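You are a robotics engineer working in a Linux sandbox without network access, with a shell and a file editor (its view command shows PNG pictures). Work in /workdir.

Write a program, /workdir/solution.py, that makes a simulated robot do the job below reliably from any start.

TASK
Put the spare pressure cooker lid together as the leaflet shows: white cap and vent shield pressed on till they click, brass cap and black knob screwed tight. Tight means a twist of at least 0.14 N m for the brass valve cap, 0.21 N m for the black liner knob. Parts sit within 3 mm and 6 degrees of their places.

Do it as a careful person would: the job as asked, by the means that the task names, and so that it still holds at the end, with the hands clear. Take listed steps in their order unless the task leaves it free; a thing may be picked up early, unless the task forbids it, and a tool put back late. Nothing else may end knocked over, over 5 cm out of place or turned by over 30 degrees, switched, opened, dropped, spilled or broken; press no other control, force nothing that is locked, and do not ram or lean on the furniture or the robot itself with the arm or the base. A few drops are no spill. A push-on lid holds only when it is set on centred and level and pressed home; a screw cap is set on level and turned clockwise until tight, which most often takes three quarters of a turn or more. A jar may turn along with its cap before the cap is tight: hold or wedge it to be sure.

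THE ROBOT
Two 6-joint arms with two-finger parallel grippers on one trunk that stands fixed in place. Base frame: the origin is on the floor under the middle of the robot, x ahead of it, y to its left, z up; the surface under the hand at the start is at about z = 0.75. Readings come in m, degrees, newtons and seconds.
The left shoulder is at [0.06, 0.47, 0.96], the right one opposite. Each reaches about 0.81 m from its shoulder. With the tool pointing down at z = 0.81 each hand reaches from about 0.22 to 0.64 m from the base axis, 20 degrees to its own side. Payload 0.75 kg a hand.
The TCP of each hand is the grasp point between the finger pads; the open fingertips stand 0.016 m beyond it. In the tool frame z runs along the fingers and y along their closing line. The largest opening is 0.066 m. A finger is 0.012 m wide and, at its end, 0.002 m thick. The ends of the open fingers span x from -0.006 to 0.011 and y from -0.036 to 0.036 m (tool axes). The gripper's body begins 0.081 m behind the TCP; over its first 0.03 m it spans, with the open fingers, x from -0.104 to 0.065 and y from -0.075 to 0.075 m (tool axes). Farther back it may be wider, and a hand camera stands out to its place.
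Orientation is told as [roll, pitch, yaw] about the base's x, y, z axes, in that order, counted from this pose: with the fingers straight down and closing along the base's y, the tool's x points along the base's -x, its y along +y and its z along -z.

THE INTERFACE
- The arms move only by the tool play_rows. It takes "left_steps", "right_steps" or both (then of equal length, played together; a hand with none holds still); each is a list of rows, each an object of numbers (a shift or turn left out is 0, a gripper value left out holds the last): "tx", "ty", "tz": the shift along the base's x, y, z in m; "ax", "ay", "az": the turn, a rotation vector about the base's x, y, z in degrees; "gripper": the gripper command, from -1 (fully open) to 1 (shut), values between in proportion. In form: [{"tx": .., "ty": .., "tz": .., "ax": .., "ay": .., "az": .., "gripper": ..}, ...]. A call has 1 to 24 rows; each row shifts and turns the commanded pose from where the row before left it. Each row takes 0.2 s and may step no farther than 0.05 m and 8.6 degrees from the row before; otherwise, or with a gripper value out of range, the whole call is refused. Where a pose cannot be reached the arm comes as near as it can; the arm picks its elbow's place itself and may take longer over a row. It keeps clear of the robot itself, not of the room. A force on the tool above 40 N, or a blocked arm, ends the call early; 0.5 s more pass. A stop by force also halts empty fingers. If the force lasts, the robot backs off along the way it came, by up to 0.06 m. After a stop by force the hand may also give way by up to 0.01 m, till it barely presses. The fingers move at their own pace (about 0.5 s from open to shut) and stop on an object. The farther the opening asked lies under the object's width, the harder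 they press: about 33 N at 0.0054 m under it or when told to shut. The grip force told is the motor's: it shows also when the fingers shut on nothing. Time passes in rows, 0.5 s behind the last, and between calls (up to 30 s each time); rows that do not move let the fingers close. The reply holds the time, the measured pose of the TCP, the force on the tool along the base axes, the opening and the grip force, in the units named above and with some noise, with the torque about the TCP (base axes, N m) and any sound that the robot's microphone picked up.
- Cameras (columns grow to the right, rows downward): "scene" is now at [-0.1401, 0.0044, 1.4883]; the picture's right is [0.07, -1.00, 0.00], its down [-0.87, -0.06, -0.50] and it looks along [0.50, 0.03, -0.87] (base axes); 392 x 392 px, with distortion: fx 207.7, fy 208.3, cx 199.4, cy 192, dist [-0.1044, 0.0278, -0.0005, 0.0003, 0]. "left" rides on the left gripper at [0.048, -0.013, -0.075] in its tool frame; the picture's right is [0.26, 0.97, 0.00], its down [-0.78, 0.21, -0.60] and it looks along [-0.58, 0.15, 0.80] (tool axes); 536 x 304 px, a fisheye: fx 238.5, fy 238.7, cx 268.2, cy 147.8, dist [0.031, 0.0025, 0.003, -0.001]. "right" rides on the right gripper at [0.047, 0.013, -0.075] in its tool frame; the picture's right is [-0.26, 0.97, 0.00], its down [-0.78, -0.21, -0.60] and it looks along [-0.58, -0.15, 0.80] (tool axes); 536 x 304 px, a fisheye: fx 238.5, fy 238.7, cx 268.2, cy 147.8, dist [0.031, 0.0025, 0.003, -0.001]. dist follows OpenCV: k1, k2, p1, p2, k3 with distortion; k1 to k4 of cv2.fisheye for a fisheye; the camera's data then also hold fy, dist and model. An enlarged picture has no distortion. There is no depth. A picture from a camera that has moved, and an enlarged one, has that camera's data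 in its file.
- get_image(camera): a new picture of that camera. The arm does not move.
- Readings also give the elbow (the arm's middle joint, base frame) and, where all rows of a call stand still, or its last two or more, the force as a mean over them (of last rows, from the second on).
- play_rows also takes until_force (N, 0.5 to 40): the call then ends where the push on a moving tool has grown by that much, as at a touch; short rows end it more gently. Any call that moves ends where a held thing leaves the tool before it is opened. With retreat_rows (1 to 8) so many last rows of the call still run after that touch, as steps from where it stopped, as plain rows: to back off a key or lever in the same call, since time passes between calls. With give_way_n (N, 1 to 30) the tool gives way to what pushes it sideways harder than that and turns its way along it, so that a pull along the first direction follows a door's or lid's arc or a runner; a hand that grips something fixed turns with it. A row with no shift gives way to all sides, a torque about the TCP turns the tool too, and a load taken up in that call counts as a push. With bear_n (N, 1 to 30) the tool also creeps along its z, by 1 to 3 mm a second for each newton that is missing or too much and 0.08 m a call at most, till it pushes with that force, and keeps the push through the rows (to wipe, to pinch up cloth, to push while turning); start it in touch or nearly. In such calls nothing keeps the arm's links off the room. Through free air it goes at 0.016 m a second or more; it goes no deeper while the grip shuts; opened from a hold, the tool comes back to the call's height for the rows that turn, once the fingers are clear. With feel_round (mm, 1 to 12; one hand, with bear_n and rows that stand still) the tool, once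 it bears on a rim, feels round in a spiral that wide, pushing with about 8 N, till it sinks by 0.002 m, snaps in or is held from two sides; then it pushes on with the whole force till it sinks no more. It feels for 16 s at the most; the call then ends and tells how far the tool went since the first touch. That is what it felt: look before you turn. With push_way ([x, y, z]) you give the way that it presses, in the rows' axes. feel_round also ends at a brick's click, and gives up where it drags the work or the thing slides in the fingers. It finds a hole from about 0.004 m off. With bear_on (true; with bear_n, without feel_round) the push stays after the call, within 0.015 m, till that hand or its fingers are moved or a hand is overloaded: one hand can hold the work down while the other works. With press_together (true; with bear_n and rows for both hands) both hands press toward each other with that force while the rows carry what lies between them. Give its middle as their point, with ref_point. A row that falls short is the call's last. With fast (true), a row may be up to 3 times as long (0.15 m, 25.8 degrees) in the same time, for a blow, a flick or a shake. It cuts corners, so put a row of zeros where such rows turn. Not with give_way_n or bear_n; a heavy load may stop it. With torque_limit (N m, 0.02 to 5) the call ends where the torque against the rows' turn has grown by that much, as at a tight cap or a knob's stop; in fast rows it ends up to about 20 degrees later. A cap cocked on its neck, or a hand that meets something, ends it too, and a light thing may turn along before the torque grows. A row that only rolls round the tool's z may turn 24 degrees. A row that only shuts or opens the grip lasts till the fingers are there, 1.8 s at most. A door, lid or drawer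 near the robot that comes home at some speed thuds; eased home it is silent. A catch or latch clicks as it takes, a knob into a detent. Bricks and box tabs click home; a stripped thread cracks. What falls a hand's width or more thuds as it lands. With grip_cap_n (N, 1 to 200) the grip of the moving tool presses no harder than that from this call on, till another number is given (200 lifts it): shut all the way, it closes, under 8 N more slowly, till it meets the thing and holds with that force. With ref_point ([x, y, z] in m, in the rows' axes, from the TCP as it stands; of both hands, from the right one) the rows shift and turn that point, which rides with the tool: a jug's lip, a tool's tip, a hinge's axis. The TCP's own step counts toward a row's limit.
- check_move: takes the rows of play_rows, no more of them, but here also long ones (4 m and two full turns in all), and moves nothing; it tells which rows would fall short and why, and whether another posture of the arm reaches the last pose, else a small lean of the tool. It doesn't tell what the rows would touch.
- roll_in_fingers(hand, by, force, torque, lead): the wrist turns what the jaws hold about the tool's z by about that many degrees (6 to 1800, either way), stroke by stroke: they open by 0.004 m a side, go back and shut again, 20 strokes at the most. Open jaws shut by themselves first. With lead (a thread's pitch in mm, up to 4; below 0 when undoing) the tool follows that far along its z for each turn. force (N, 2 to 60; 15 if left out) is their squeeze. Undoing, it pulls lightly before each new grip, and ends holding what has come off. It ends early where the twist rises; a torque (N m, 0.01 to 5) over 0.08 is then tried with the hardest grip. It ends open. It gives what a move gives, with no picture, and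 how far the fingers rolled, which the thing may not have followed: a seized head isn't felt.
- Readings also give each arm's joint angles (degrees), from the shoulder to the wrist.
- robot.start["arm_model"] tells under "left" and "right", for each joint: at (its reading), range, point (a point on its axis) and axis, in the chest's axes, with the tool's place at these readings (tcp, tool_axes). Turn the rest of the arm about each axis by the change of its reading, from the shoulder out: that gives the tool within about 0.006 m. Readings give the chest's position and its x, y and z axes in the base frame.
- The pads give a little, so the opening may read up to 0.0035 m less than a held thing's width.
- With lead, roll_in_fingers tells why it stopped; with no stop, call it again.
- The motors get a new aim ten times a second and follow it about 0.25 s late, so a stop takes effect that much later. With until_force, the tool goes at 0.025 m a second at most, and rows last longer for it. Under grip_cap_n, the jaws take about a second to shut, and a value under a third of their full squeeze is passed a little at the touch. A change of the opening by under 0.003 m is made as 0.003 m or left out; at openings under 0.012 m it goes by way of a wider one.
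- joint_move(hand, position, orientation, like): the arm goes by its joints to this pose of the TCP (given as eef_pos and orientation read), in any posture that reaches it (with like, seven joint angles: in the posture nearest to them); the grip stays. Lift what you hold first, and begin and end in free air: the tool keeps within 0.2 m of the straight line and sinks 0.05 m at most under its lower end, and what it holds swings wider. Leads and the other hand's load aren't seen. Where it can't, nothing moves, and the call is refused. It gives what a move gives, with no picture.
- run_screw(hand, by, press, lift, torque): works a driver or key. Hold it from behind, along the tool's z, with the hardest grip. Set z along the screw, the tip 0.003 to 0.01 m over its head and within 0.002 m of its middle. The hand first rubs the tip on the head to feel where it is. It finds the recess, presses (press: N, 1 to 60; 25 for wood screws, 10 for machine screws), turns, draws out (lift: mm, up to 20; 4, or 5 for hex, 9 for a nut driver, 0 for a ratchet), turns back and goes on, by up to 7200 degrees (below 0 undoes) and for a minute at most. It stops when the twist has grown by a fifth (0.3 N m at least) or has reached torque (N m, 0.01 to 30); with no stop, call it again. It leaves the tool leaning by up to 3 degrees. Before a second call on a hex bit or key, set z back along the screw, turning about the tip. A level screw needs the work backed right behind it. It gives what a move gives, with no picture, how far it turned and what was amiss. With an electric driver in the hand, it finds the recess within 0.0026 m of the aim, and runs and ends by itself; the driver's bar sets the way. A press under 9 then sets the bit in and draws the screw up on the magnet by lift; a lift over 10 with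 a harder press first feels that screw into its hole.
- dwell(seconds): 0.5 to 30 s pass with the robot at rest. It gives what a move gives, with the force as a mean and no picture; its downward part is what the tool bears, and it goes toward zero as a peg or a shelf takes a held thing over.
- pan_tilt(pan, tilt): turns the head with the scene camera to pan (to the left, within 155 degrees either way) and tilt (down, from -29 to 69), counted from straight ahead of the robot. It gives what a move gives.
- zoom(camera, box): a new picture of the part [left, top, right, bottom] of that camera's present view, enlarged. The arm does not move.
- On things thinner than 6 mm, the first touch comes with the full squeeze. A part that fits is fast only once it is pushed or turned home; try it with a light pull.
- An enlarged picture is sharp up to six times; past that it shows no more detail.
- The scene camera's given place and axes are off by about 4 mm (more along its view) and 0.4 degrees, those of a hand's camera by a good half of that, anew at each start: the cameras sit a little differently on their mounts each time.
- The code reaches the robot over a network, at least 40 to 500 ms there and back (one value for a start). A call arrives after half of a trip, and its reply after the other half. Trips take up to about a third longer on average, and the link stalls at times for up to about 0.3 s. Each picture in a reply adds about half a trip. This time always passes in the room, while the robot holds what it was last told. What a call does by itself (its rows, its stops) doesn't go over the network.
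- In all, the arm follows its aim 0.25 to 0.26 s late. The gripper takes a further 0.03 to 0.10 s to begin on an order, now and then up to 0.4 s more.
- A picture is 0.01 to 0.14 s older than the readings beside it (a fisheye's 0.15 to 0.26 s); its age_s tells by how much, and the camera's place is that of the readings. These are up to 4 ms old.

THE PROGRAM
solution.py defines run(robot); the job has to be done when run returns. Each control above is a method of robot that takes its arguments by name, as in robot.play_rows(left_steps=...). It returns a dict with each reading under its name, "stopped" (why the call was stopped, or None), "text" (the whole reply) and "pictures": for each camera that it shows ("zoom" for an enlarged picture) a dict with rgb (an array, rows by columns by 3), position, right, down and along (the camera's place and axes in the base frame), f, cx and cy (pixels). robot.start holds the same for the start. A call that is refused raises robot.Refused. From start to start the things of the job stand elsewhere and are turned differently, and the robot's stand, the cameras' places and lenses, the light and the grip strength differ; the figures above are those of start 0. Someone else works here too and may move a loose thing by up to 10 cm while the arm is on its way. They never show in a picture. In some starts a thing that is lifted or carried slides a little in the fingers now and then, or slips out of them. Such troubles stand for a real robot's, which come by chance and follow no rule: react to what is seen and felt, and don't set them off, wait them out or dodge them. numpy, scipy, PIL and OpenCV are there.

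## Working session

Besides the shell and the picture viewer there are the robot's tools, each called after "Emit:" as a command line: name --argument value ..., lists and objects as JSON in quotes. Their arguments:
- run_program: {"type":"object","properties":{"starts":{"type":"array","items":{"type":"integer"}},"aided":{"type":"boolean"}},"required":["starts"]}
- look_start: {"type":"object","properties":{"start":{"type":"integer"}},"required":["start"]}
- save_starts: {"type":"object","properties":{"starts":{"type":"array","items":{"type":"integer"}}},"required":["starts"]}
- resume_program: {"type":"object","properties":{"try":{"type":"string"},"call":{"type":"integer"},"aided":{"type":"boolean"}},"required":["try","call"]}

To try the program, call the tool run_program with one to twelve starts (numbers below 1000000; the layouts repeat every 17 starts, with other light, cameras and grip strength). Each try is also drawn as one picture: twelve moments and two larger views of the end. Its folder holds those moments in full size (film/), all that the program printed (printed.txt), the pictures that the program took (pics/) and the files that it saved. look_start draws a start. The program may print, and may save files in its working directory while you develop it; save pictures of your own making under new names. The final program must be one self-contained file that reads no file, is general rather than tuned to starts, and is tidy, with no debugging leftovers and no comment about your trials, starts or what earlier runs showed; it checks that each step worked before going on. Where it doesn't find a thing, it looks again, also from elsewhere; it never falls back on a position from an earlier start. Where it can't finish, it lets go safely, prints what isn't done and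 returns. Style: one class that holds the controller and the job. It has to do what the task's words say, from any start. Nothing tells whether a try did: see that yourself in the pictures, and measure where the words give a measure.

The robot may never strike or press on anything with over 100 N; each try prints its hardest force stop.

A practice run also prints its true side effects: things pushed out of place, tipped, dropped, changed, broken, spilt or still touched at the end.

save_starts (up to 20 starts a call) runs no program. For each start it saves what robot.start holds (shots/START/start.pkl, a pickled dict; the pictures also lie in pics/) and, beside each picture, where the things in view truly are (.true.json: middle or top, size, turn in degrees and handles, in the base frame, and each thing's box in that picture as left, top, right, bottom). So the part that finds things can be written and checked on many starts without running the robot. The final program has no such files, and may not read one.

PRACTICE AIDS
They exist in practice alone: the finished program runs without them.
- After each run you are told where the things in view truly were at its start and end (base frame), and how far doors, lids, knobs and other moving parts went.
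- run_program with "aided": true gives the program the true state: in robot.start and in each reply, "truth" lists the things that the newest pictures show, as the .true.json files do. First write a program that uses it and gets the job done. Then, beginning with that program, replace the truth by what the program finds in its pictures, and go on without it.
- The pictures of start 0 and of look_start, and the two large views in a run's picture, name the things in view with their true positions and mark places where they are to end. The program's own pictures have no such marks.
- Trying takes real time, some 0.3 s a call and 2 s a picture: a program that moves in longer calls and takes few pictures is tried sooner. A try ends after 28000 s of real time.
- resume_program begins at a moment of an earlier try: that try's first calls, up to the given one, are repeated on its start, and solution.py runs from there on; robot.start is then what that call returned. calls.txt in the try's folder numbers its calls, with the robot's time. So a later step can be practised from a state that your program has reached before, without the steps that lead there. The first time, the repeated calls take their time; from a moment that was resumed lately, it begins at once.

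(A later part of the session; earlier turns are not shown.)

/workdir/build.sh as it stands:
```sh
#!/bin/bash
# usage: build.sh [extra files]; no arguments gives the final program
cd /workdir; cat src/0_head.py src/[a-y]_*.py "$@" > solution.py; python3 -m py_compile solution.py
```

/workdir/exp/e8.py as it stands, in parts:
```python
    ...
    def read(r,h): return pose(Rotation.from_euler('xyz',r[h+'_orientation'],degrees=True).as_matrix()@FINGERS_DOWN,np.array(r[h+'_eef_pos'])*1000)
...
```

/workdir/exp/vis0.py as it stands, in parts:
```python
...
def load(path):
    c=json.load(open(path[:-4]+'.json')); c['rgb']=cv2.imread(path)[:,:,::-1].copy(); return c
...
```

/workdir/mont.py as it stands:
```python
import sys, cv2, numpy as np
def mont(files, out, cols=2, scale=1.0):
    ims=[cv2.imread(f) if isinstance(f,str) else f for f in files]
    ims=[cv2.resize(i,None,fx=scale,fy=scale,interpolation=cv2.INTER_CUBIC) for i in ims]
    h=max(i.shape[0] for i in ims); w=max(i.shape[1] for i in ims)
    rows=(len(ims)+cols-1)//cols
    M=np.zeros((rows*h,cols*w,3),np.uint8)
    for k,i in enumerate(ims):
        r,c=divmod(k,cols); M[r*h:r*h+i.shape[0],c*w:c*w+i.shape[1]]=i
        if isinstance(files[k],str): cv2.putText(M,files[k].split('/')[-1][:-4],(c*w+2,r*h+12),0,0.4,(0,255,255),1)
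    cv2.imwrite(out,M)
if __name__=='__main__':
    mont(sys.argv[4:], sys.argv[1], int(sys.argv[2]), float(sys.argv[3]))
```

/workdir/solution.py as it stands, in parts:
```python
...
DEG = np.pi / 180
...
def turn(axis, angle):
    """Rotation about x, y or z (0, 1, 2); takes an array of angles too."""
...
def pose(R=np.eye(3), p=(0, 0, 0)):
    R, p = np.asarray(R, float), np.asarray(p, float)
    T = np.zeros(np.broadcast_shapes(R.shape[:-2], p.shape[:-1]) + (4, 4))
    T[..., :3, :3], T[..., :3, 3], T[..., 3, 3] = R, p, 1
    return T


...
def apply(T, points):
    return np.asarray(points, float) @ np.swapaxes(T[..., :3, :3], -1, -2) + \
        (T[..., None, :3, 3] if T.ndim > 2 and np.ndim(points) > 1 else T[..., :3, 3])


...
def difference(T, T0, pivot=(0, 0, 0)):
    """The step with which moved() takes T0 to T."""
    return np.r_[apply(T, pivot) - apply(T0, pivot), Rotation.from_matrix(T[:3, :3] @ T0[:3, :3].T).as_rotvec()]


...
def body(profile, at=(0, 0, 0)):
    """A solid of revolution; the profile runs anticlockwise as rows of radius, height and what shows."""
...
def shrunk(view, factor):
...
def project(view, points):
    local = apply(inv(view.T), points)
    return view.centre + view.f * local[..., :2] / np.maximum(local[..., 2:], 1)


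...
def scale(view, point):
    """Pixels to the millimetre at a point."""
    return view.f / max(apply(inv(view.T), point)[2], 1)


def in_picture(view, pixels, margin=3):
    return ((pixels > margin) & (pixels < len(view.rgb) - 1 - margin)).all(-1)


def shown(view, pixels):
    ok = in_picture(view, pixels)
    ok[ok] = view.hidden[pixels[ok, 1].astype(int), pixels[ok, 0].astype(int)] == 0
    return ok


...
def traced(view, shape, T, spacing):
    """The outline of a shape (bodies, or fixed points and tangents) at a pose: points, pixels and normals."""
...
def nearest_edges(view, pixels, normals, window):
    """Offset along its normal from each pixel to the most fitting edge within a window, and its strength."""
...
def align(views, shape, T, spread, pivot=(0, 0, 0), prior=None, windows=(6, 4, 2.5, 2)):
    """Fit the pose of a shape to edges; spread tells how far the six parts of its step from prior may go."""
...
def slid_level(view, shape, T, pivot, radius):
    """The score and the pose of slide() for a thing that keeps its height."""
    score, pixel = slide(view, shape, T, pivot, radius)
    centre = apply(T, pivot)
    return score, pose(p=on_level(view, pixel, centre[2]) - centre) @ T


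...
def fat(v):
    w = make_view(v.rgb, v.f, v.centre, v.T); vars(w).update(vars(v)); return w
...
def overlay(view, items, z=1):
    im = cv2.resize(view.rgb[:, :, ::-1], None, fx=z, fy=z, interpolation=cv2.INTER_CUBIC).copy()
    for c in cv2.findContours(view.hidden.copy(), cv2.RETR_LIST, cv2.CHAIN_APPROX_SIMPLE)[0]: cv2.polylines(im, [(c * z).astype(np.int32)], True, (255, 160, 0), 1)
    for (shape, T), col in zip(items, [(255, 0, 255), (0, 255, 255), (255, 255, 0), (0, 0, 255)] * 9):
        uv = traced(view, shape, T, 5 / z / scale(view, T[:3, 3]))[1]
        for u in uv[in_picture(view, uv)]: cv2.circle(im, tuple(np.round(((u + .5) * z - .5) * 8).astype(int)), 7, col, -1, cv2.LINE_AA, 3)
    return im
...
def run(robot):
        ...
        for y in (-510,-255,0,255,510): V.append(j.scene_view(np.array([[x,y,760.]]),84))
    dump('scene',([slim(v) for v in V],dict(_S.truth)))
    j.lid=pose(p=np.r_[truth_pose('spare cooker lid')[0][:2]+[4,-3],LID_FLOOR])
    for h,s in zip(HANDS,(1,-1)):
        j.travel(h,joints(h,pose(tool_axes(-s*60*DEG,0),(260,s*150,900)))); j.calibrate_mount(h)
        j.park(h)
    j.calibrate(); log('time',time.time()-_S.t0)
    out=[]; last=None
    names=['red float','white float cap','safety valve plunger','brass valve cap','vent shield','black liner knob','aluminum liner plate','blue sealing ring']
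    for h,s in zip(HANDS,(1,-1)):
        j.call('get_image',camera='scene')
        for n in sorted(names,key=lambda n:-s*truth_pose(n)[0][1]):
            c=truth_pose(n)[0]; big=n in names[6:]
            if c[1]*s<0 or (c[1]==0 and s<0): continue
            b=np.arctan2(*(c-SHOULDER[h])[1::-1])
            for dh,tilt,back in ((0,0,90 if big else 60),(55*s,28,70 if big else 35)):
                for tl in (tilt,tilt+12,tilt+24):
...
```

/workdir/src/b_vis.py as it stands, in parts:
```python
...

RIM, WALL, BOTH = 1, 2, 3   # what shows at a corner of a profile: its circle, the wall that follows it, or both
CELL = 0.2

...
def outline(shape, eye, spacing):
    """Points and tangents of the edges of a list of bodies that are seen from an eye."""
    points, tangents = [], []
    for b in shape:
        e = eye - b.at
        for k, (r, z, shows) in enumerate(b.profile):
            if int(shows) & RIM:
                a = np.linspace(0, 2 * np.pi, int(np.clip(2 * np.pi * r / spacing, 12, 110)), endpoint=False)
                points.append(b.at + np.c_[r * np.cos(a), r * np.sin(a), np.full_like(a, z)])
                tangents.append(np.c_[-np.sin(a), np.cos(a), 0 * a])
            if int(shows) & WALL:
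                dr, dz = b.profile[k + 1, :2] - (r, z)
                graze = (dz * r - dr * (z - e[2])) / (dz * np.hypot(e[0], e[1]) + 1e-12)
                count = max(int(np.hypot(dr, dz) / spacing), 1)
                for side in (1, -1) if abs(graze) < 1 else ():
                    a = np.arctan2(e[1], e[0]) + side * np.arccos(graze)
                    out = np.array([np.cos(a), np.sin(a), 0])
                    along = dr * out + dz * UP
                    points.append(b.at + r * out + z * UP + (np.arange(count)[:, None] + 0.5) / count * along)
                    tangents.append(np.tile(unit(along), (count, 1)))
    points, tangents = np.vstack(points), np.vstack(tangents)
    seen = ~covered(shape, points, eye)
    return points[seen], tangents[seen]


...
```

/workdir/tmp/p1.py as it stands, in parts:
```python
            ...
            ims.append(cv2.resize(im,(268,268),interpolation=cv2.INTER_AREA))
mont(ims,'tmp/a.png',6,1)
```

View /workdir/tmp/e.png

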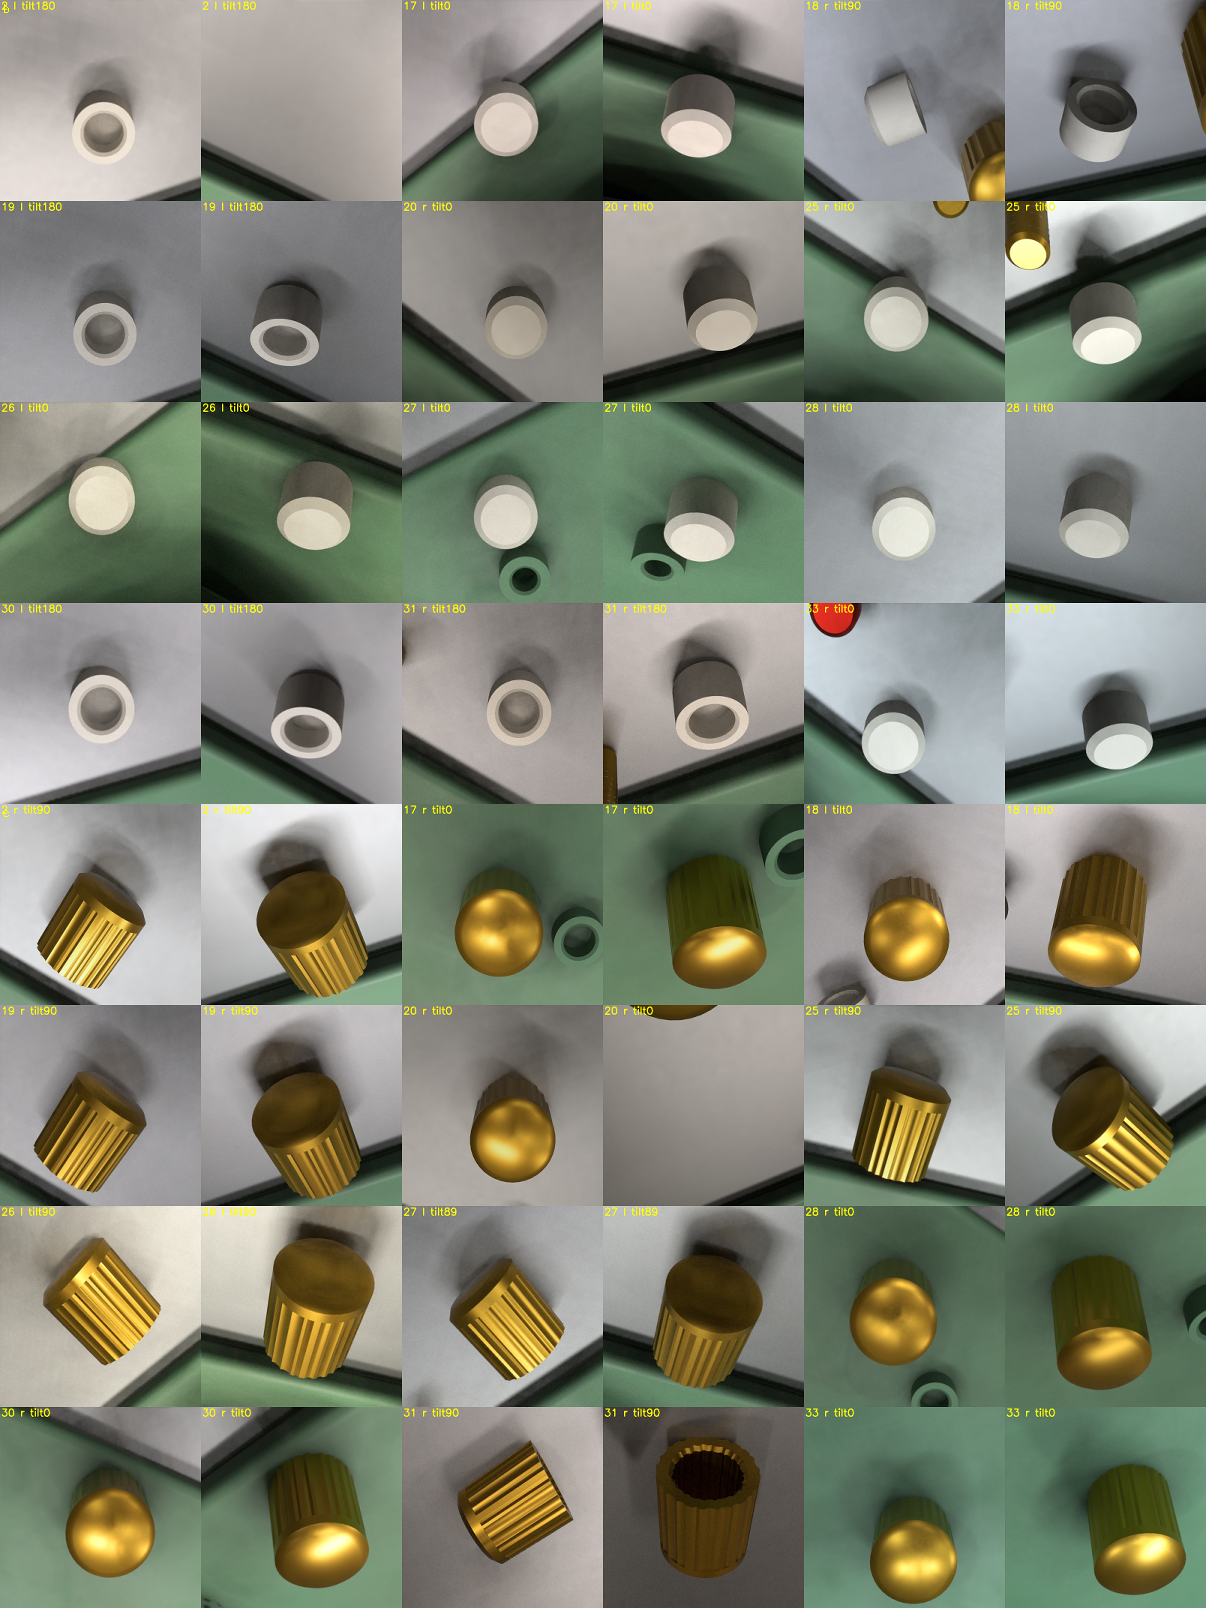

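View /workdir/tmp/f.png

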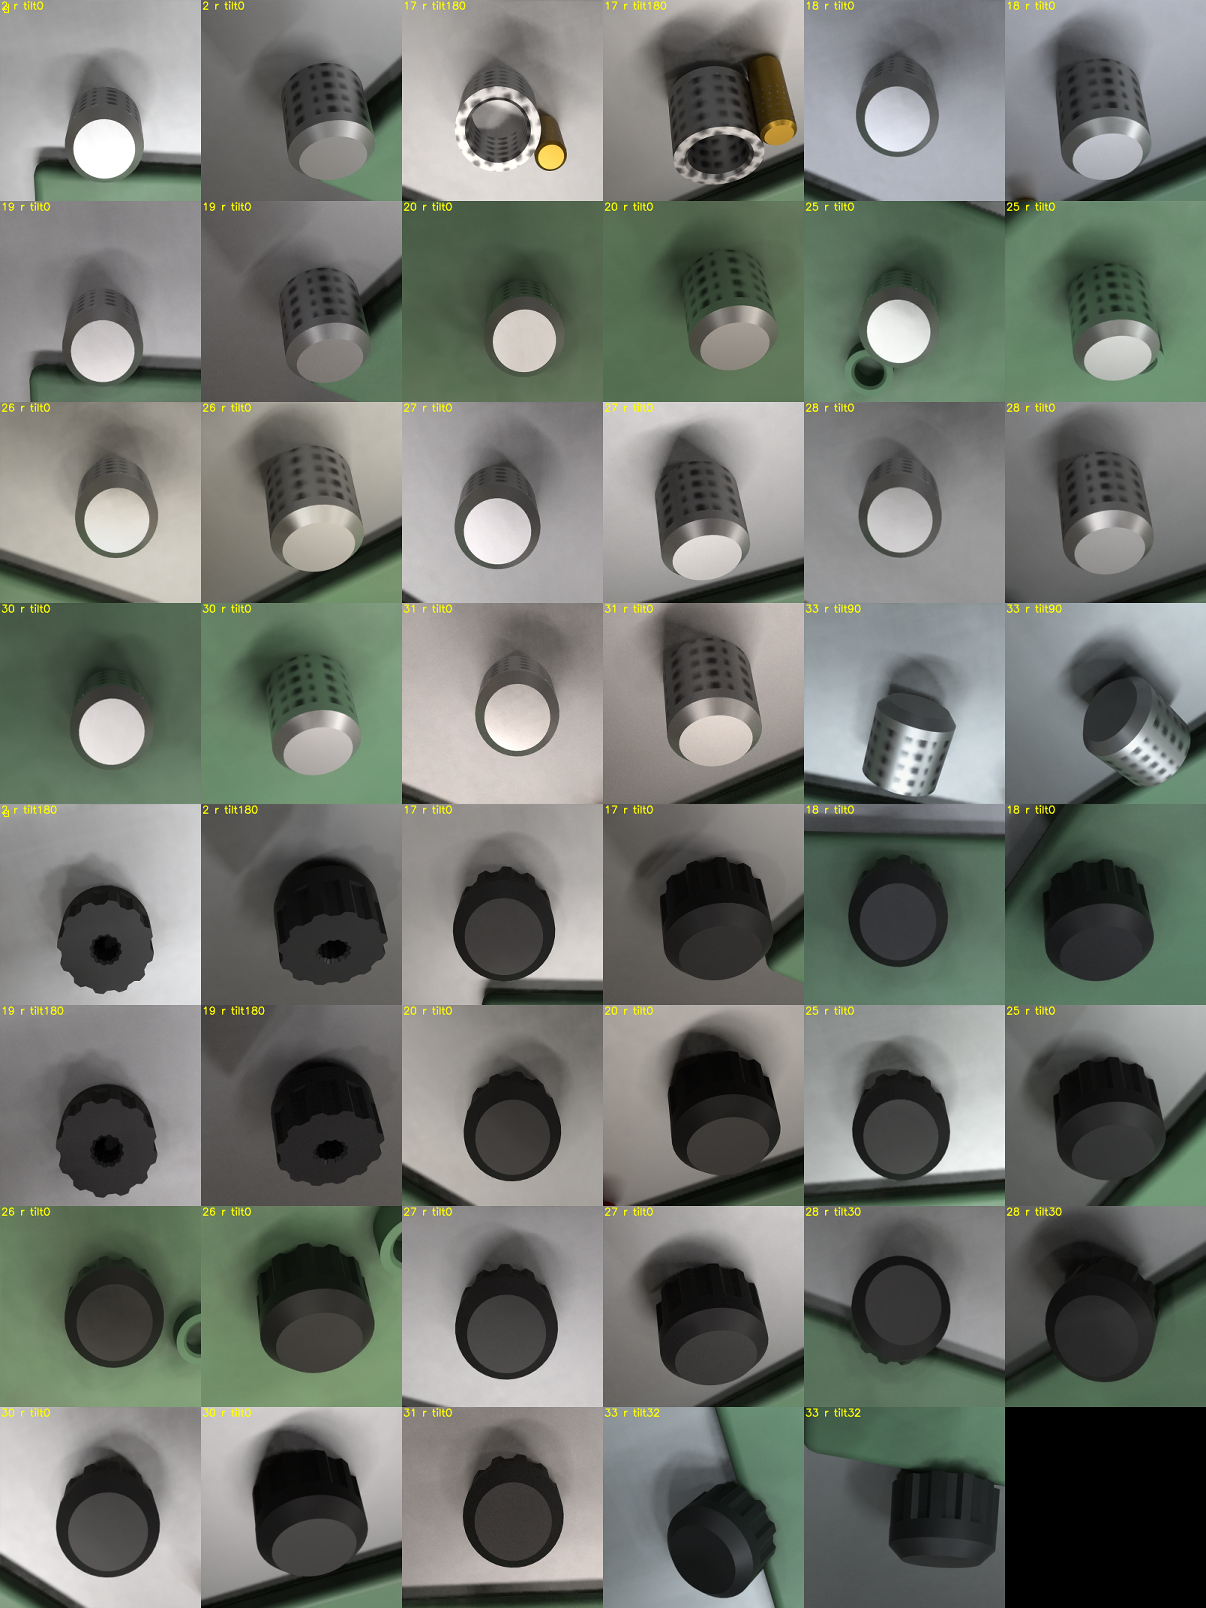

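```bash
cd /workdir; cat > tmp/p2.py <<'E'
import pickle,sys,glob
sys.path.insert(0,'.')
from solution import *
from mont import mont
R_,W_,B_=1,2,3
PROF={
'red float':[(0,0,0),(2.7,0,1),(3.5,.8,2),(3.5,10,0),(6,10,3),(6,22.5,0),(4.8,24,1),(0,24,0)],
'safety valve plunger':[(0,0,0),(3.5,0,1),(4.9,1.5,2),(4.9,24.8,1),(4,26,1),(0,26,0)],
'white float cap':[(7.2,0,1),(10,0,3),(10,13,1),(8,15,1),(0,15,0),(0,11,0),(6.2,11,0),(6.2,1,1)],
'brass valve cap':[(9.5,0,1),(13.2,0,3),(13.2,22,2),(13,26,1),(9,28,0),(0,29,0),(0,24,0),(9.5,24,0)],
'vent shield':[(9.8,0,1),(13,0,3),(13,21,1),(9.5,25,1),(0,25,0),(0,16,0),(8.8,16,0),(8.8,1,1)],
'black liner knob':[(4.5,0,1),(15.5,0,3),(15.5,12,2),(15.3,17,1),(11.5,21,1),(0,21,0),(0,15,0),(4.5,15,0)],
}
name=sys.argv[1]; prof=np.array(PROF[name],float); H=prof[:,1].max(); piv=np.array([0,0,H/2])
D=[]
for d in sorted(glob.glob('runs/01[34]_start*')):
    try: P=pickle.load(open(d+'/parts.pkl','rb'))
    except: continue
    for n,h,v,t in P:
        if n!=name: continue
        v=fat(v); c=np.array(t['centre'])*1000
        if not in_picture(v,project(v,c[None]),60)[0]: continue
        sh=[body(prof)]; sm=shrunk(v,3/scale(v,c))
        Rs=[turn(2,a)@turn(1,t['tilt']*DEG) for a in (np.arange(24)*15*DEG if t['tilt']%180 else [0])]
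        st=sorted([slid_level(sm,sh,pose(R,c-R@piv),piv,30) for R in Rs],key=lambda s:-s[0])[:3]
        spread=[9,9,1]+[1*DEG,1*DEG,10*DEG]
        f=max([align([sm],sh,T,spread,piv) for _,T in st],key=lambda f:f.score)
        D.append([shrunk(v,6/scale(v,c)),f.T,f.T,f.score,t['tilt']])
print(np.round([d[3] for d in D],2))
D=[d for d in D if d[3]>.3]
p0=prof[:,:2].copy()
for it,window in enumerate((5,4,3,3,2.5,2.5)):
    sh=[body(prof)]; n=len(prof); A=np.eye(2*n)/1.0; b=-(prof[:,:2]-p0).ravel()/1.0
    for k in range(n):
        if p0[k,1] in (0,H): A[2*k+1,2*k+1]+=1e5
        if p0[k,0]==0: A[2*k,2*k]+=1e5
        if k+1<n and abs(p0[k,0]-p0[k+1,0])<1e-6:
            e=np.zeros(2*n); e[2*k]=1; e[2*k+2]=-1; A+=1e5*np.outer(e,e)
    for d in D:
        v=d[0]; f=align([v],sh,d[1],spread,piv,prior=d[2],windows=(window,window)); d[1]=T=f.T; d[3]=f.score
        pts,px,nr=traced(v,sh,T,.6); ok=shown(v,px); pts,px,nr=pts[ok],px[ok],nr[ok]
        G=np.stack([((project(v,pts+.01*e)-px)*nr).sum(1)*100 for e in np.eye(3)],1)
        J=np.c_[G,np.cross(pts-apply(T,piv),G)]; off,good=nearest_edges(v,px,nr,window)
        L=apply(inv(T),pts); r=np.hypot(L[:,0],L[:,1]); rad=np.c_[L[:,:2]/r[:,None],0*r]@T[:3,:3].T
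        gr,gz=(G*rad).sum(1),G@T[:3,2]; K=np.zeros((len(r),2*n)); Q=np.c_[r,L[:,2]]
        for i,q in enumerate(Q):
            best=None
            for k in range(n):
                a_,b_=prof[k,:2],prof[(k+1)%n,:2]; s=np.clip((q-a_)@(b_-a_)/((b_-a_)@(b_-a_)),0,1); e=norm(a_+s*(b_-a_)-q)
                if best is None or e<best[0]: best=(e,k,s)
            _,k,s=best; k2=(k+1)%n
            K[i,2*k:2*k+2]+=(1-s)*np.array([gr[i],gz[i]]); K[i,2*k2:2*k2+2]+=s*np.array([gr[i],gz[i]])
        w=.3*good/(1+(off/(.5*window))**2)**2
        M=J.T@(J*w[:,None])+np.diag(np.array(spread)**-2.); C=K.T@(J*w[:,None])
        A+=K.T@(K*w[:,None])-C@np.linalg.solve(M,C.T); b+=K.T@(w*off)-C@np.linalg.solve(M,J.T@(w*off)-np.array(spread)**-2.*difference(T,d[2],piv))
    prof[:,:2]+=np.linalg.solve(A,b).reshape(-1,2); prof[:,0]=np.maximum(prof[:,0],0)
print(name,[tuple(x) for x in np.round(prof,2).tolist()],np.round([d[3] for d in D],2), 'dz',np.round([apply(d[1],piv)[2]-apply(d[2],piv)[2] for d in D],1))
ims=[]
for d in D[::2]:
    v=d[0]; c=project(v,apply(d[1],piv)).astype(int); im=overlay(v,[([body(prof)],d[1])]); im=cv2.copyMakeBorder(im,130,130,130,130,0); ims.append(im[c[1]:c[1]+260,c[0]:c[0]+260])
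mont(ims[:12],'tmp/prof_%s.png'%name.split()[-1 if 'cap' not in name else 0],6,1)
E
for n in 'red float' 'safety valve plunger' 'white float cap' 'brass valve cap' 'vent shield' 'black liner knob'; do OMP_NUM_THREADS=1 python3 tmp/p2.py "$n"; done; python3 mont.py tmp/e.png 1 1 tmp/prof_float.png tmp/prof_plunger.png tmp/prof_white.png;  python3 mont.py tmp/f.png 1 1 tmp/prof_brass.png tmp/prof_shield.png tmp/prof_knob.png
```

```text
[0.7  0.54 0.69 0.68 0.48 0.67 0.51 0.66 0.46 0.67 0.48 0.69 0.51 0.55 0.58 0.62 0.58 0.65 0.53 0.7  0.6  0.71 0.58]
red float [(0.0, -0.0, 0.0), (3.96, -0.0, 1.0), (3.98, 0.8, 2.0), (3.98, 10.0, 0.0), (6.21, 10.28, 3.0), (6.21, 22.5, 0.0), (5.08, 24.0, 1.0), (0.0, 24.0, 0.0)] [0.82 0.79 0.85 0.82 0.72 0.85 0.77 0.79 0.68 0.85 0.79 0.87 0.76 0.74 0.78 0.76 0.81 0.81 0.67 0.82 0.77 0.82 0.83] dz [-0.2  0.3 -0.1 -0.2  0.2  0.   0.2 -0.1  1.  -0.   1.   0.   0.5 -1.1 -0.3 -0.   0.2  0.3  0.9 -0.8 -0.8 -0.9 -0.3]
[0.79 0.75 0.71 0.73 0.8  0.64 0.78 0.71 0.45 0.63 0.85 0.7  0.75 0.66 0.76 0.64 0.83 0.68 0.86 0.73 0.84 0.75 0.67 0.61]
safety valve plunger [(0.0, -0.0, 0.0), (4.07, -0.0, 1.0), (5.02, 1.5, 2.0), (5.03, 24.97, 1.0), (4.06, 26.0, 1.0), (0.0, 26.0, 0.0)] [0.85 0.74 0.74 0.76 0.85 0.67 0.82 0.71 0.63 0.66 0.89 0.77 0.72 0.78 0.81 0.65 0.86 0.72 0.88 0.76 0.88 0.79 0.76 0.68] dz [-0.2 -0.1  0.2  0.3  0.   0.  -0.3  0.2  0.3  0.9 -0.1  0.7 -0.8  0.2 -0.3 -0.  -0.3  0.2 -0.3  0.2 -0.1  0.   0.3  0.8]
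[0.41 0.62 0.6  0.53 0.63 0.43 0.72 0.57 0.57 0.56 0.52 0.66 0.66 0.63 0.57 0.56 0.5  0.46 0.73 0.44 0.72 0.7  0.75]
white float cap [(7.6, -0.0, 1.0), (10.23, -0.0, 3.0), (10.23, 13.01, 1.0), (8.0, 15.0, 1.0), (0.0, 15.0, 0.0), (0.0, 11.0, 0.0), (6.54, 11.0, 0.0), (6.54, 1.04, 1.0)] [0.67 0.75 0.77 0.46 0.71 0.73 0.8  0.69 0.74 0.76 0.77 0.76 0.72 0.75 0.71 0.66 0.71 0.72 0.78 0.75 0.82 0.79 0.8 ] dz [ 1.   0.4  0.6  0.7 -0.9  1.  -0.7  0.1  0.3  0.9  1.4 -0.1 -0.2  0.4  0.4  0.3  0.9  0.3 -0.9  1.2 -0.8 -0.9 -0.5]
[0.38 0.6  0.48 0.36 0.5  0.41 0.36 0.41 0.46 0.37 0.56 0.53 0.74 0.46 0.63 0.47 0.4  0.43 0.39 0.41 0.34 0.45 0.36]
brass valve cap [(9.98, -0.0, 1.0), (13.34, 0.0, 3.0), (13.34, 22.04, 2.0), (13.4, 26.75, 1.0), (9.0, 28.0, 0.0), (0.0, 29.0, 0.0), (0.0, 24.0, 0.0), (9.5, 24.0, 0.0)] [0.47 0.75 0.69 0.46 0.78 0.5  0.5  0.72 0.46 0.28 0.62 0.74 0.72 0.51 0.71 0.62 0.7  0.7  0.47 0.45 0.3  0.39 0.38] dz [-2.4  0.   2.6 -0.3  1.8 -0.3 -2.5  1.5 -0.6  0.1 -0.3 -0.3 -1.  -1.5 -0.4  1.9  1.1  2.2 -0.4 -0.5  0.7  0.1 -1. ]
[0.47 0.42 0.57 0.57 0.6  0.57 0.51 0.41 0.34 0.46 0.31 0.43 0.57 0.45 0.61 0.55 0.56 0.45 0.33 0.43 0.62 0.57 0.53 0.43]
vent shield [(9.97, -0.0, 1.0), (13.01, -0.0, 3.0), (13.02, 21.96, 1.0), (10.04, 25.0, 1.0), (0.0, 25.0, 0.0), (0.0, 16.0, 0.0), (8.96, 16.0, 0.0), (8.96, 1.02, 1.0)] [0.74 0.74 0.71 0.69 0.78 0.78 0.71 0.71 0.6  0.61 0.58 0.64 0.78 0.74 0.8  0.81 0.75 0.74 0.58 0.63 0.8  0.81 0.72 0.7 ] dz [ 0.4  0.9  0.7  0.8 -0.3  0.1 -0.2  0.9  0.3  0.6  0.5  1.2 -0.1  1.1 -0.4 -0.1 -0.3  1.   0.7  0.7 -0.5  0.   0.4  0.3]
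[0.44 0.34 0.27 0.26 0.27 0.43 0.43 0.36 0.29 0.34 0.31 0.28 0.29 0.3  0.25 0.3  0.33 0.59 0.3  0.53 0.28 0.33 0.42]
black liner knob [(4.53, 0.0, 1.0), (15.91, -0.0, 3.0), (15.91, 11.97, 2.0), (15.96, 16.95, 1.0), (12.0, 21.0, 1.0), (0.0, 21.0, 0.0), (0.0, 15.0, 0.0), (4.5, 15.0, 0.0)] [0.35 0.34 0.65 0.34 0.33 0.74 0.74 0.69 0.67 0.61 0.72 0.74 0.65 0.47] dz [-1.  -1.5 -0.6 -1.1 -1.7  1.3  0.3  2.9  0.3 -2.5  1.5 -1.   3.   1.7]
```

View /workdir/tmp/e.png

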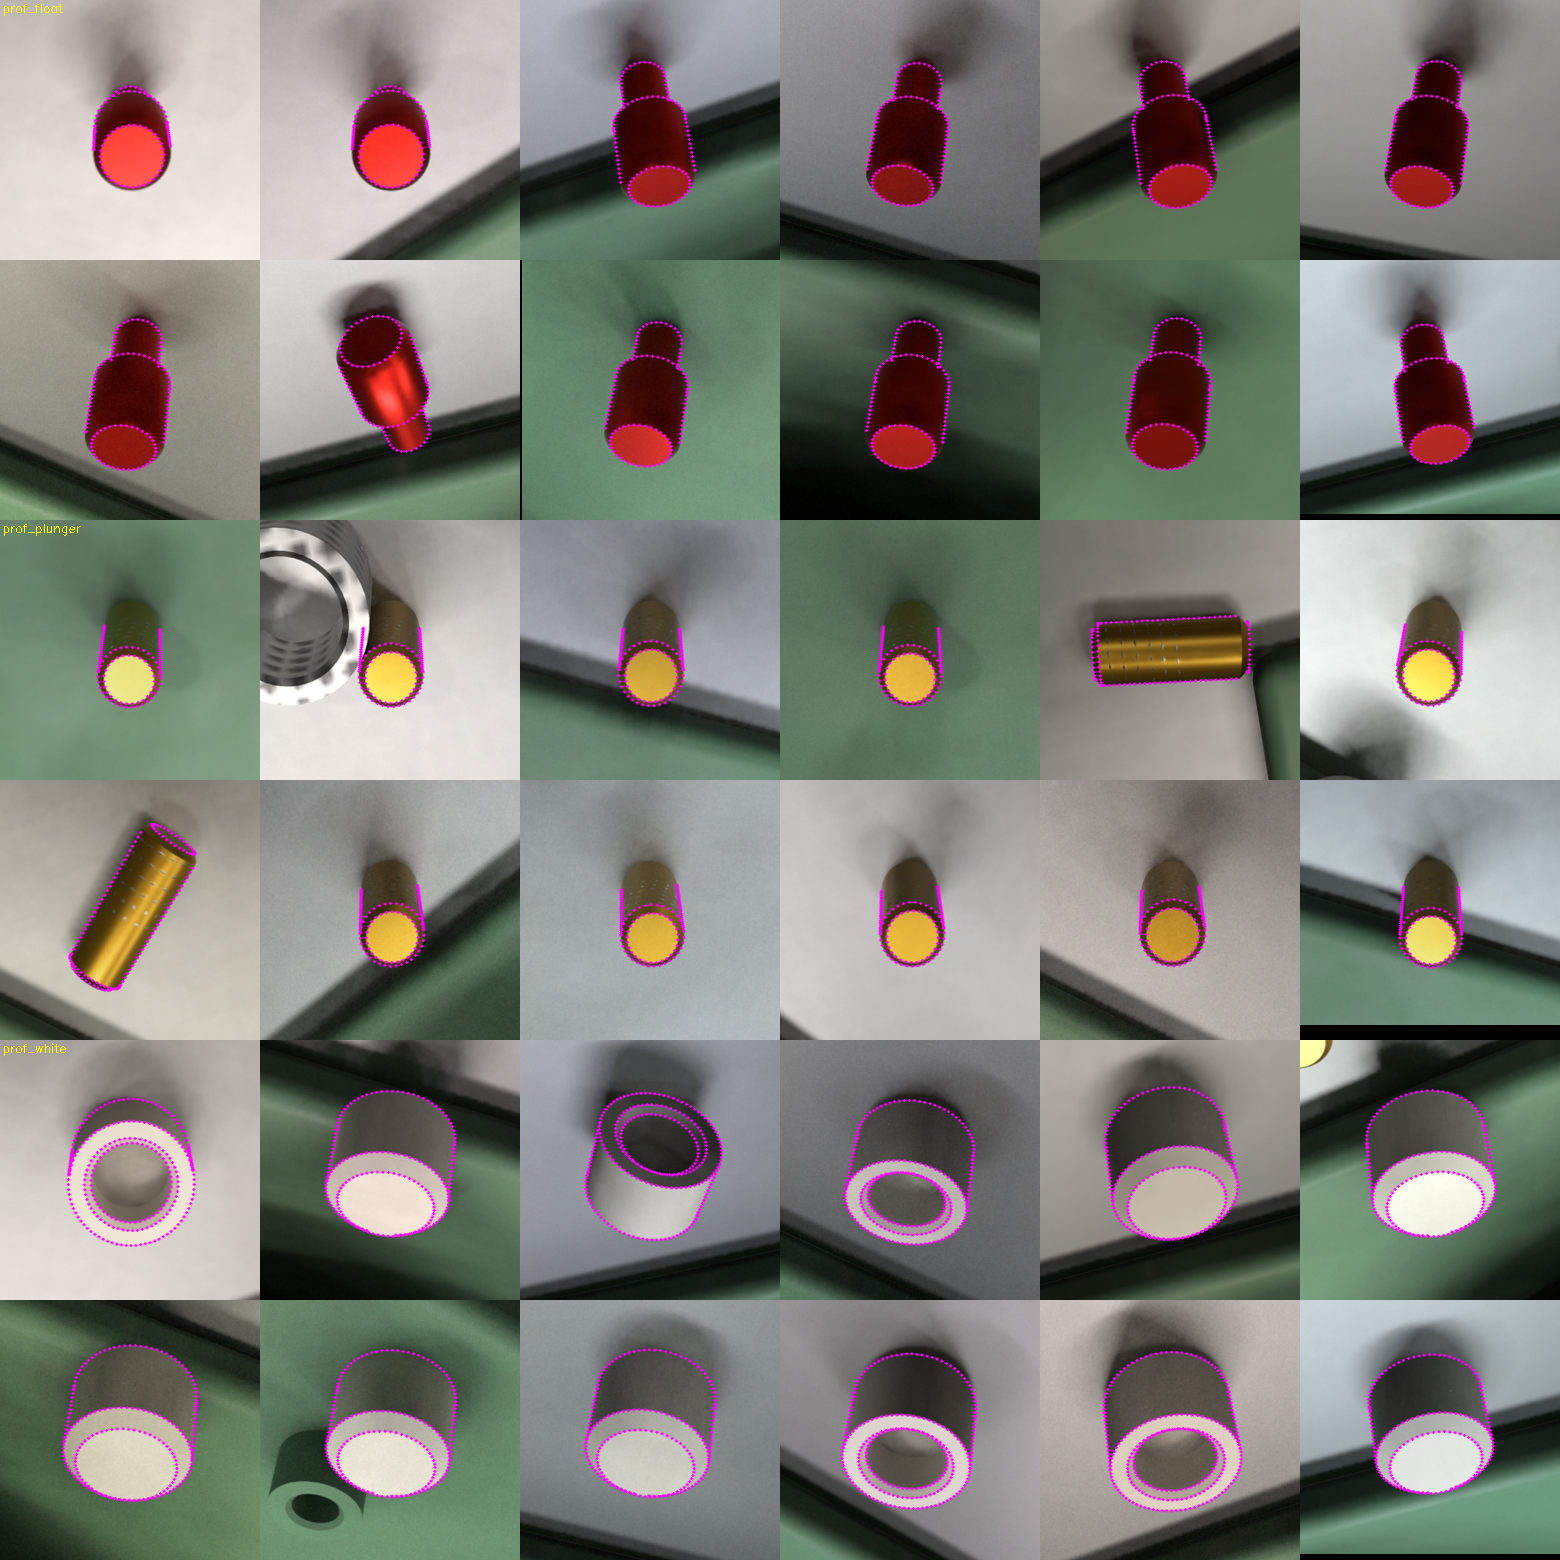

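```bash
cd /workdir; python3 - <<'E'
s=open('src/b_vis.py').read()
s=s.replace("""RIM, WALL, BOTH = 1, 2, 3   # what shows at a corner of a profile: its circle, the wall that follows it, or both
""","""# At a corner of a profile there shows its circle, the wall that follows it, or the circle where it is the silhouette.
RIM, WALL, BROW = 1, 2, 4
""")
s=s.replace("""            if int(shows) & RIM:
                a = np.linspace(0, 2 * np.pi, int(np.clip(2 * np.pi * r / spacing, 12, 110)), endpoint=False)
""","""            if int(shows) & (RIM | BROW):
                a = np.linspace(0, 2 * np.pi, int(np.clip(2 * np.pi * r / spacing, 12, 110)), endpoint=False)
                if int(shows) & BROW:
                    facing = [dz * (e[0] * np.cos(a) + e[1] * np.sin(a) - r) - dr * (e[2] - z)
                              for dr, dz in np.diff(b.profile[k - 1:k + 2, :2], axis=0)]
                    a = a[facing[0] * facing[1] < 0]
""")
open('src/b_vis.py','w').write(s)
s=open('tmp/p2.py').read()
a=s.index("PROF={"); b=s.index("name=sys.argv[1]")
s=s[:a]+"""PROF={
'red float':[(0,0,0),(3.2,0,4),(4,.8,6),(4,10.2,0),(6.2,10.2,6),(6.2,22.8,4),(5.1,24,1),(0,24,0)],
'safety valve plunger':[(0,0,0),(3.5,0,1),(5,1.5,6),(5,25,1),(4,26,1),(0,26,0)],
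'white float cap':[(7.6,0,1),(10.25,0,3),(10.25,13,1),(8,15,1),(0,15,0),(0,11,0),(6.5,11,0),(6.5,1,1)],
'brass valve cap':[(10,0,1),(13.3,0,3),(13.3,22,2),(13.4,27,1),(9,28.2,0),(0,29,0),(0,24,0),(10,24,0)],
'vent shield':[(10,0,1),(13,0,3),(13,22,1),(10,25,1),(0,25,0),(0,16,0),(9,16,0),(9,1,1)],
'black liner knob':[(4.5,0,1),(15.7,0,3),(15.7,12,2),(16,17,1),(12,21,1),(0,21,0),(0,15,0),(4.5,15,0)],
}
"""+s[b:]
s=s.replace("sys.argv[1]; prof","sys.argv[1]; prof")
open('tmp/p2.py','w').write(s)
E
./build.sh dev/hook.py exp/e9.py
for n in 'red float' 'safety valve plunger'  'brass valve cap'  'black liner knob'; do OMP_NUM_THREADS=1 python3 tmp/p2.py "$n"; done;  python3 mont.py tmp/f.png 1 1 tmp/prof_brass.png tmp/prof_shield.png tmp/prof_knob.png
```

```text
[0.83 0.72 0.84 0.74 0.67 0.83 0.71 0.69 0.67 0.8  0.74 0.84 0.7  0.65 0.7  0.66 0.73 0.77 0.64 0.71 0.67 0.75 0.74]
red float [(0.0, 0.0, 0.0), (3.2, -0.0, 4.0), (3.99, 0.06, 6.0), (3.99, 10.2, 0.0), (6.22, 10.28, 6.0), (6.23, 22.43, 4.0), (5.1, 24.0, 1.0), (0.0, 24.0, 0.0)] [0.85 0.79 0.87 0.79 0.69 0.86 0.77 0.71 0.7  0.86 0.8  0.89 0.77 0.74 0.76 0.7  0.81 0.81 0.67 0.77 0.76 0.85 0.8 ] dz [-0.1  0.5 -0.  -0.2  0.4  0.1  0.4 -0.1  0.7  0.1  0.7  0.1  0.6 -0.9 -0.2 -0.3  0.4 -0.   1.3 -0.7 -0.2 -0.7  0.2]
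[0.8  0.73 0.7  0.71 0.75 0.63 0.79 0.71 0.56 0.75 0.87 0.71 0.74 0.69 0.76 0.64 0.84 0.68 0.85 0.7  0.86 0.74 0.68 0.61]
safety valve plunger [(0.0, -0.0, 0.0), (4.07, -0.0, 1.0), (5.03, 1.13, 6.0), (5.03, 24.97, 1.0), (4.06, 26.0, 1.0), (0.0, 26.0, 0.0)] [0.82 0.75 0.7  0.75 0.82 0.67 0.77 0.71 0.63 0.63 0.86 0.75 0.72 0.78 0.79 0.65 0.84 0.72 0.85 0.75 0.86 0.78 0.75 0.68] dz [-0.3  0.   0.2  0.4  0.1 -0.  -0.3  0.2  0.2  0.7 -0.1  0.8 -0.6  0.1 -0.2 -0.  -0.3  0.4 -0.2  0.4 -0.   0.2  0.2  0.6]
[0.6  0.74 0.72 0.73 0.81 0.73 0.61 0.7  0.76 0.68 0.66 0.67 0.76 0.65 0.74 0.72 0.73 0.72 0.75 0.67 0.64 0.54 0.74]
brass valve cap [(12.43, -0.0, 1.0), (13.49, 0.0, 3.0), (13.49, 22.0, 2.0), (13.49, 26.96, 1.0), (9.0, 28.2, 0.0), (0.0, 29.0, 0.0), (0.0, 24.0, 0.0), (10.0, 24.0, 0.0)] [0.7  0.75 0.68 0.69 0.78 0.72 0.69 0.73 0.77 0.66 0.62 0.72 0.73 0.65 0.71 0.63 0.71 0.69 0.75 0.67 0.62 0.7  0.72] dz [ 0.6  0.1 -0.2  0.2 -0.7 -0.1  0.4  0.1 -0.5 -0.5 -0.  -0.6 -0.4  0.3 -0.2 -0.3 -0.1 -0.5 -0.2  1.3 -0.1  1.6 -0.1]
[0.46 0.42 0.68 0.58 0.7  0.63 0.45 0.4  0.69 0.68 0.7  0.6  0.71 0.62 0.69 0.68 0.69 0.63 0.67 0.69 0.68 0.55 0.42]
black liner knob [(4.89, 0.0, 1.0), (15.98, -0.0, 3.0), (15.98, 11.85, 2.0), (16.03, 16.95, 1.0), (12.04, 21.0, 1.0), (0.0, 21.0, 0.0), (0.0, 15.0, 0.0), (4.5, 15.0, 0.0)] [0.53 0.47 0.76 0.66 0.7  0.65 0.53 0.48 0.74 0.74 0.74 0.65 0.71 0.7  0.77 0.73 0.67 0.61 0.72 0.73 0.73 0.65 0.6 ] dz [ 0.8  1.1  0.2  0.4 -0.1 -0.1  0.9  1.1 -0.  -0.1 -0.5  0.1  0.1  0.4  0.   0.2 -0.3 -0.4  0.2 -0.1  0.   1.6  2.5]
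```

View /workdir/tmp/f.png

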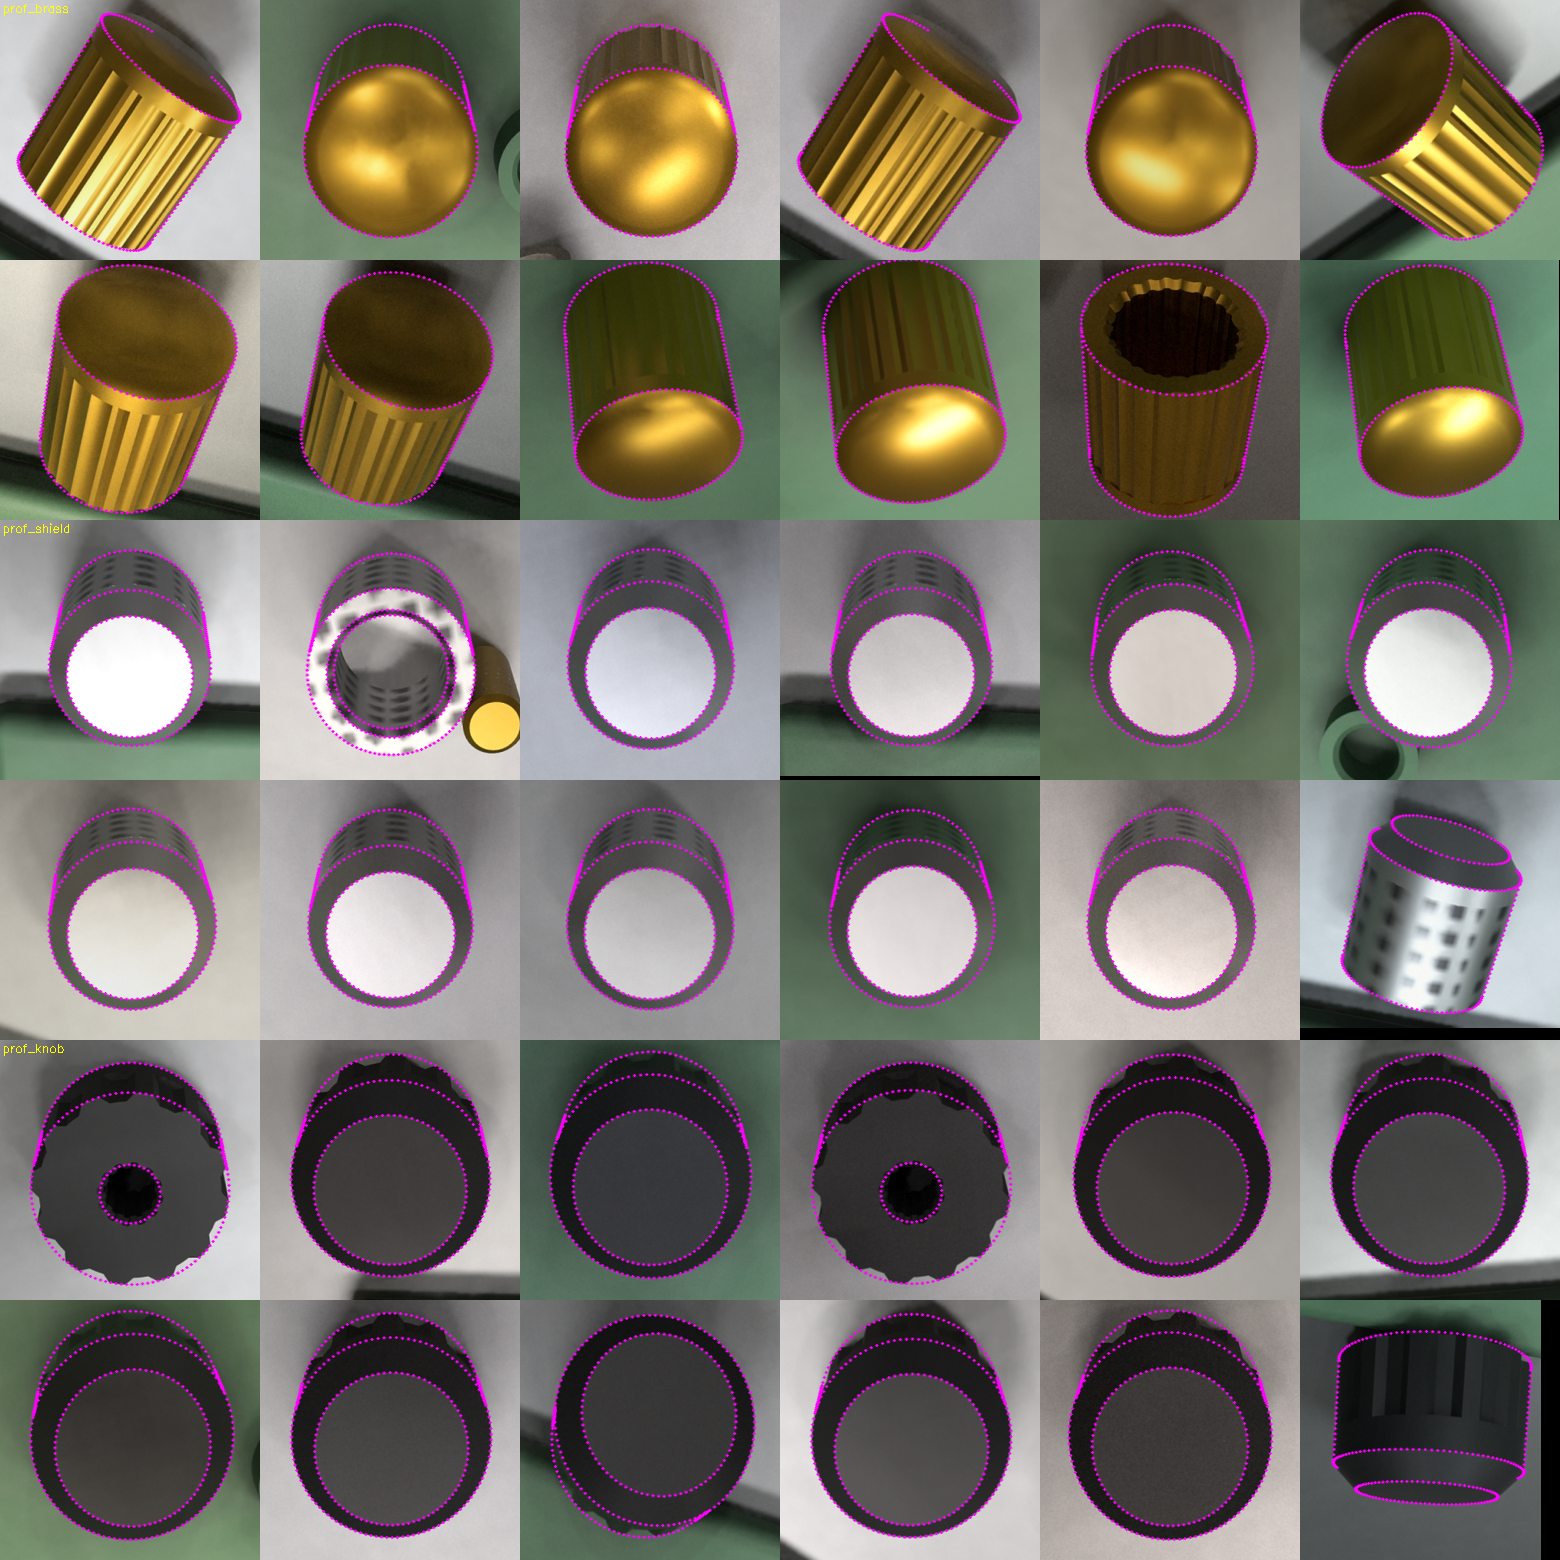

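```bash
cd /workdir; python3 - <<'E'
import pickle,sys,glob
from solution import *
from mont import mont
ims=[]
for name in ('aluminum liner plate','blue sealing ring'):
  for d in ['runs/014_start17','runs/014_start20','runs/014_start31']:
    for n,h,v,t in pickle.load(open(d+'/parts.pkl','rb')):
        if n==name:
            im=v.rgb[:,:,::-1].copy(); cv2.putText(im,f"{d[14:]} {h[0]} yaw{t['yaw']}",(3,24),0,.7,(0,255,255),2); ims.append(im)
mont(ims,'tmp/a.png',4,0.75)
E
```

```text
(no output)
```

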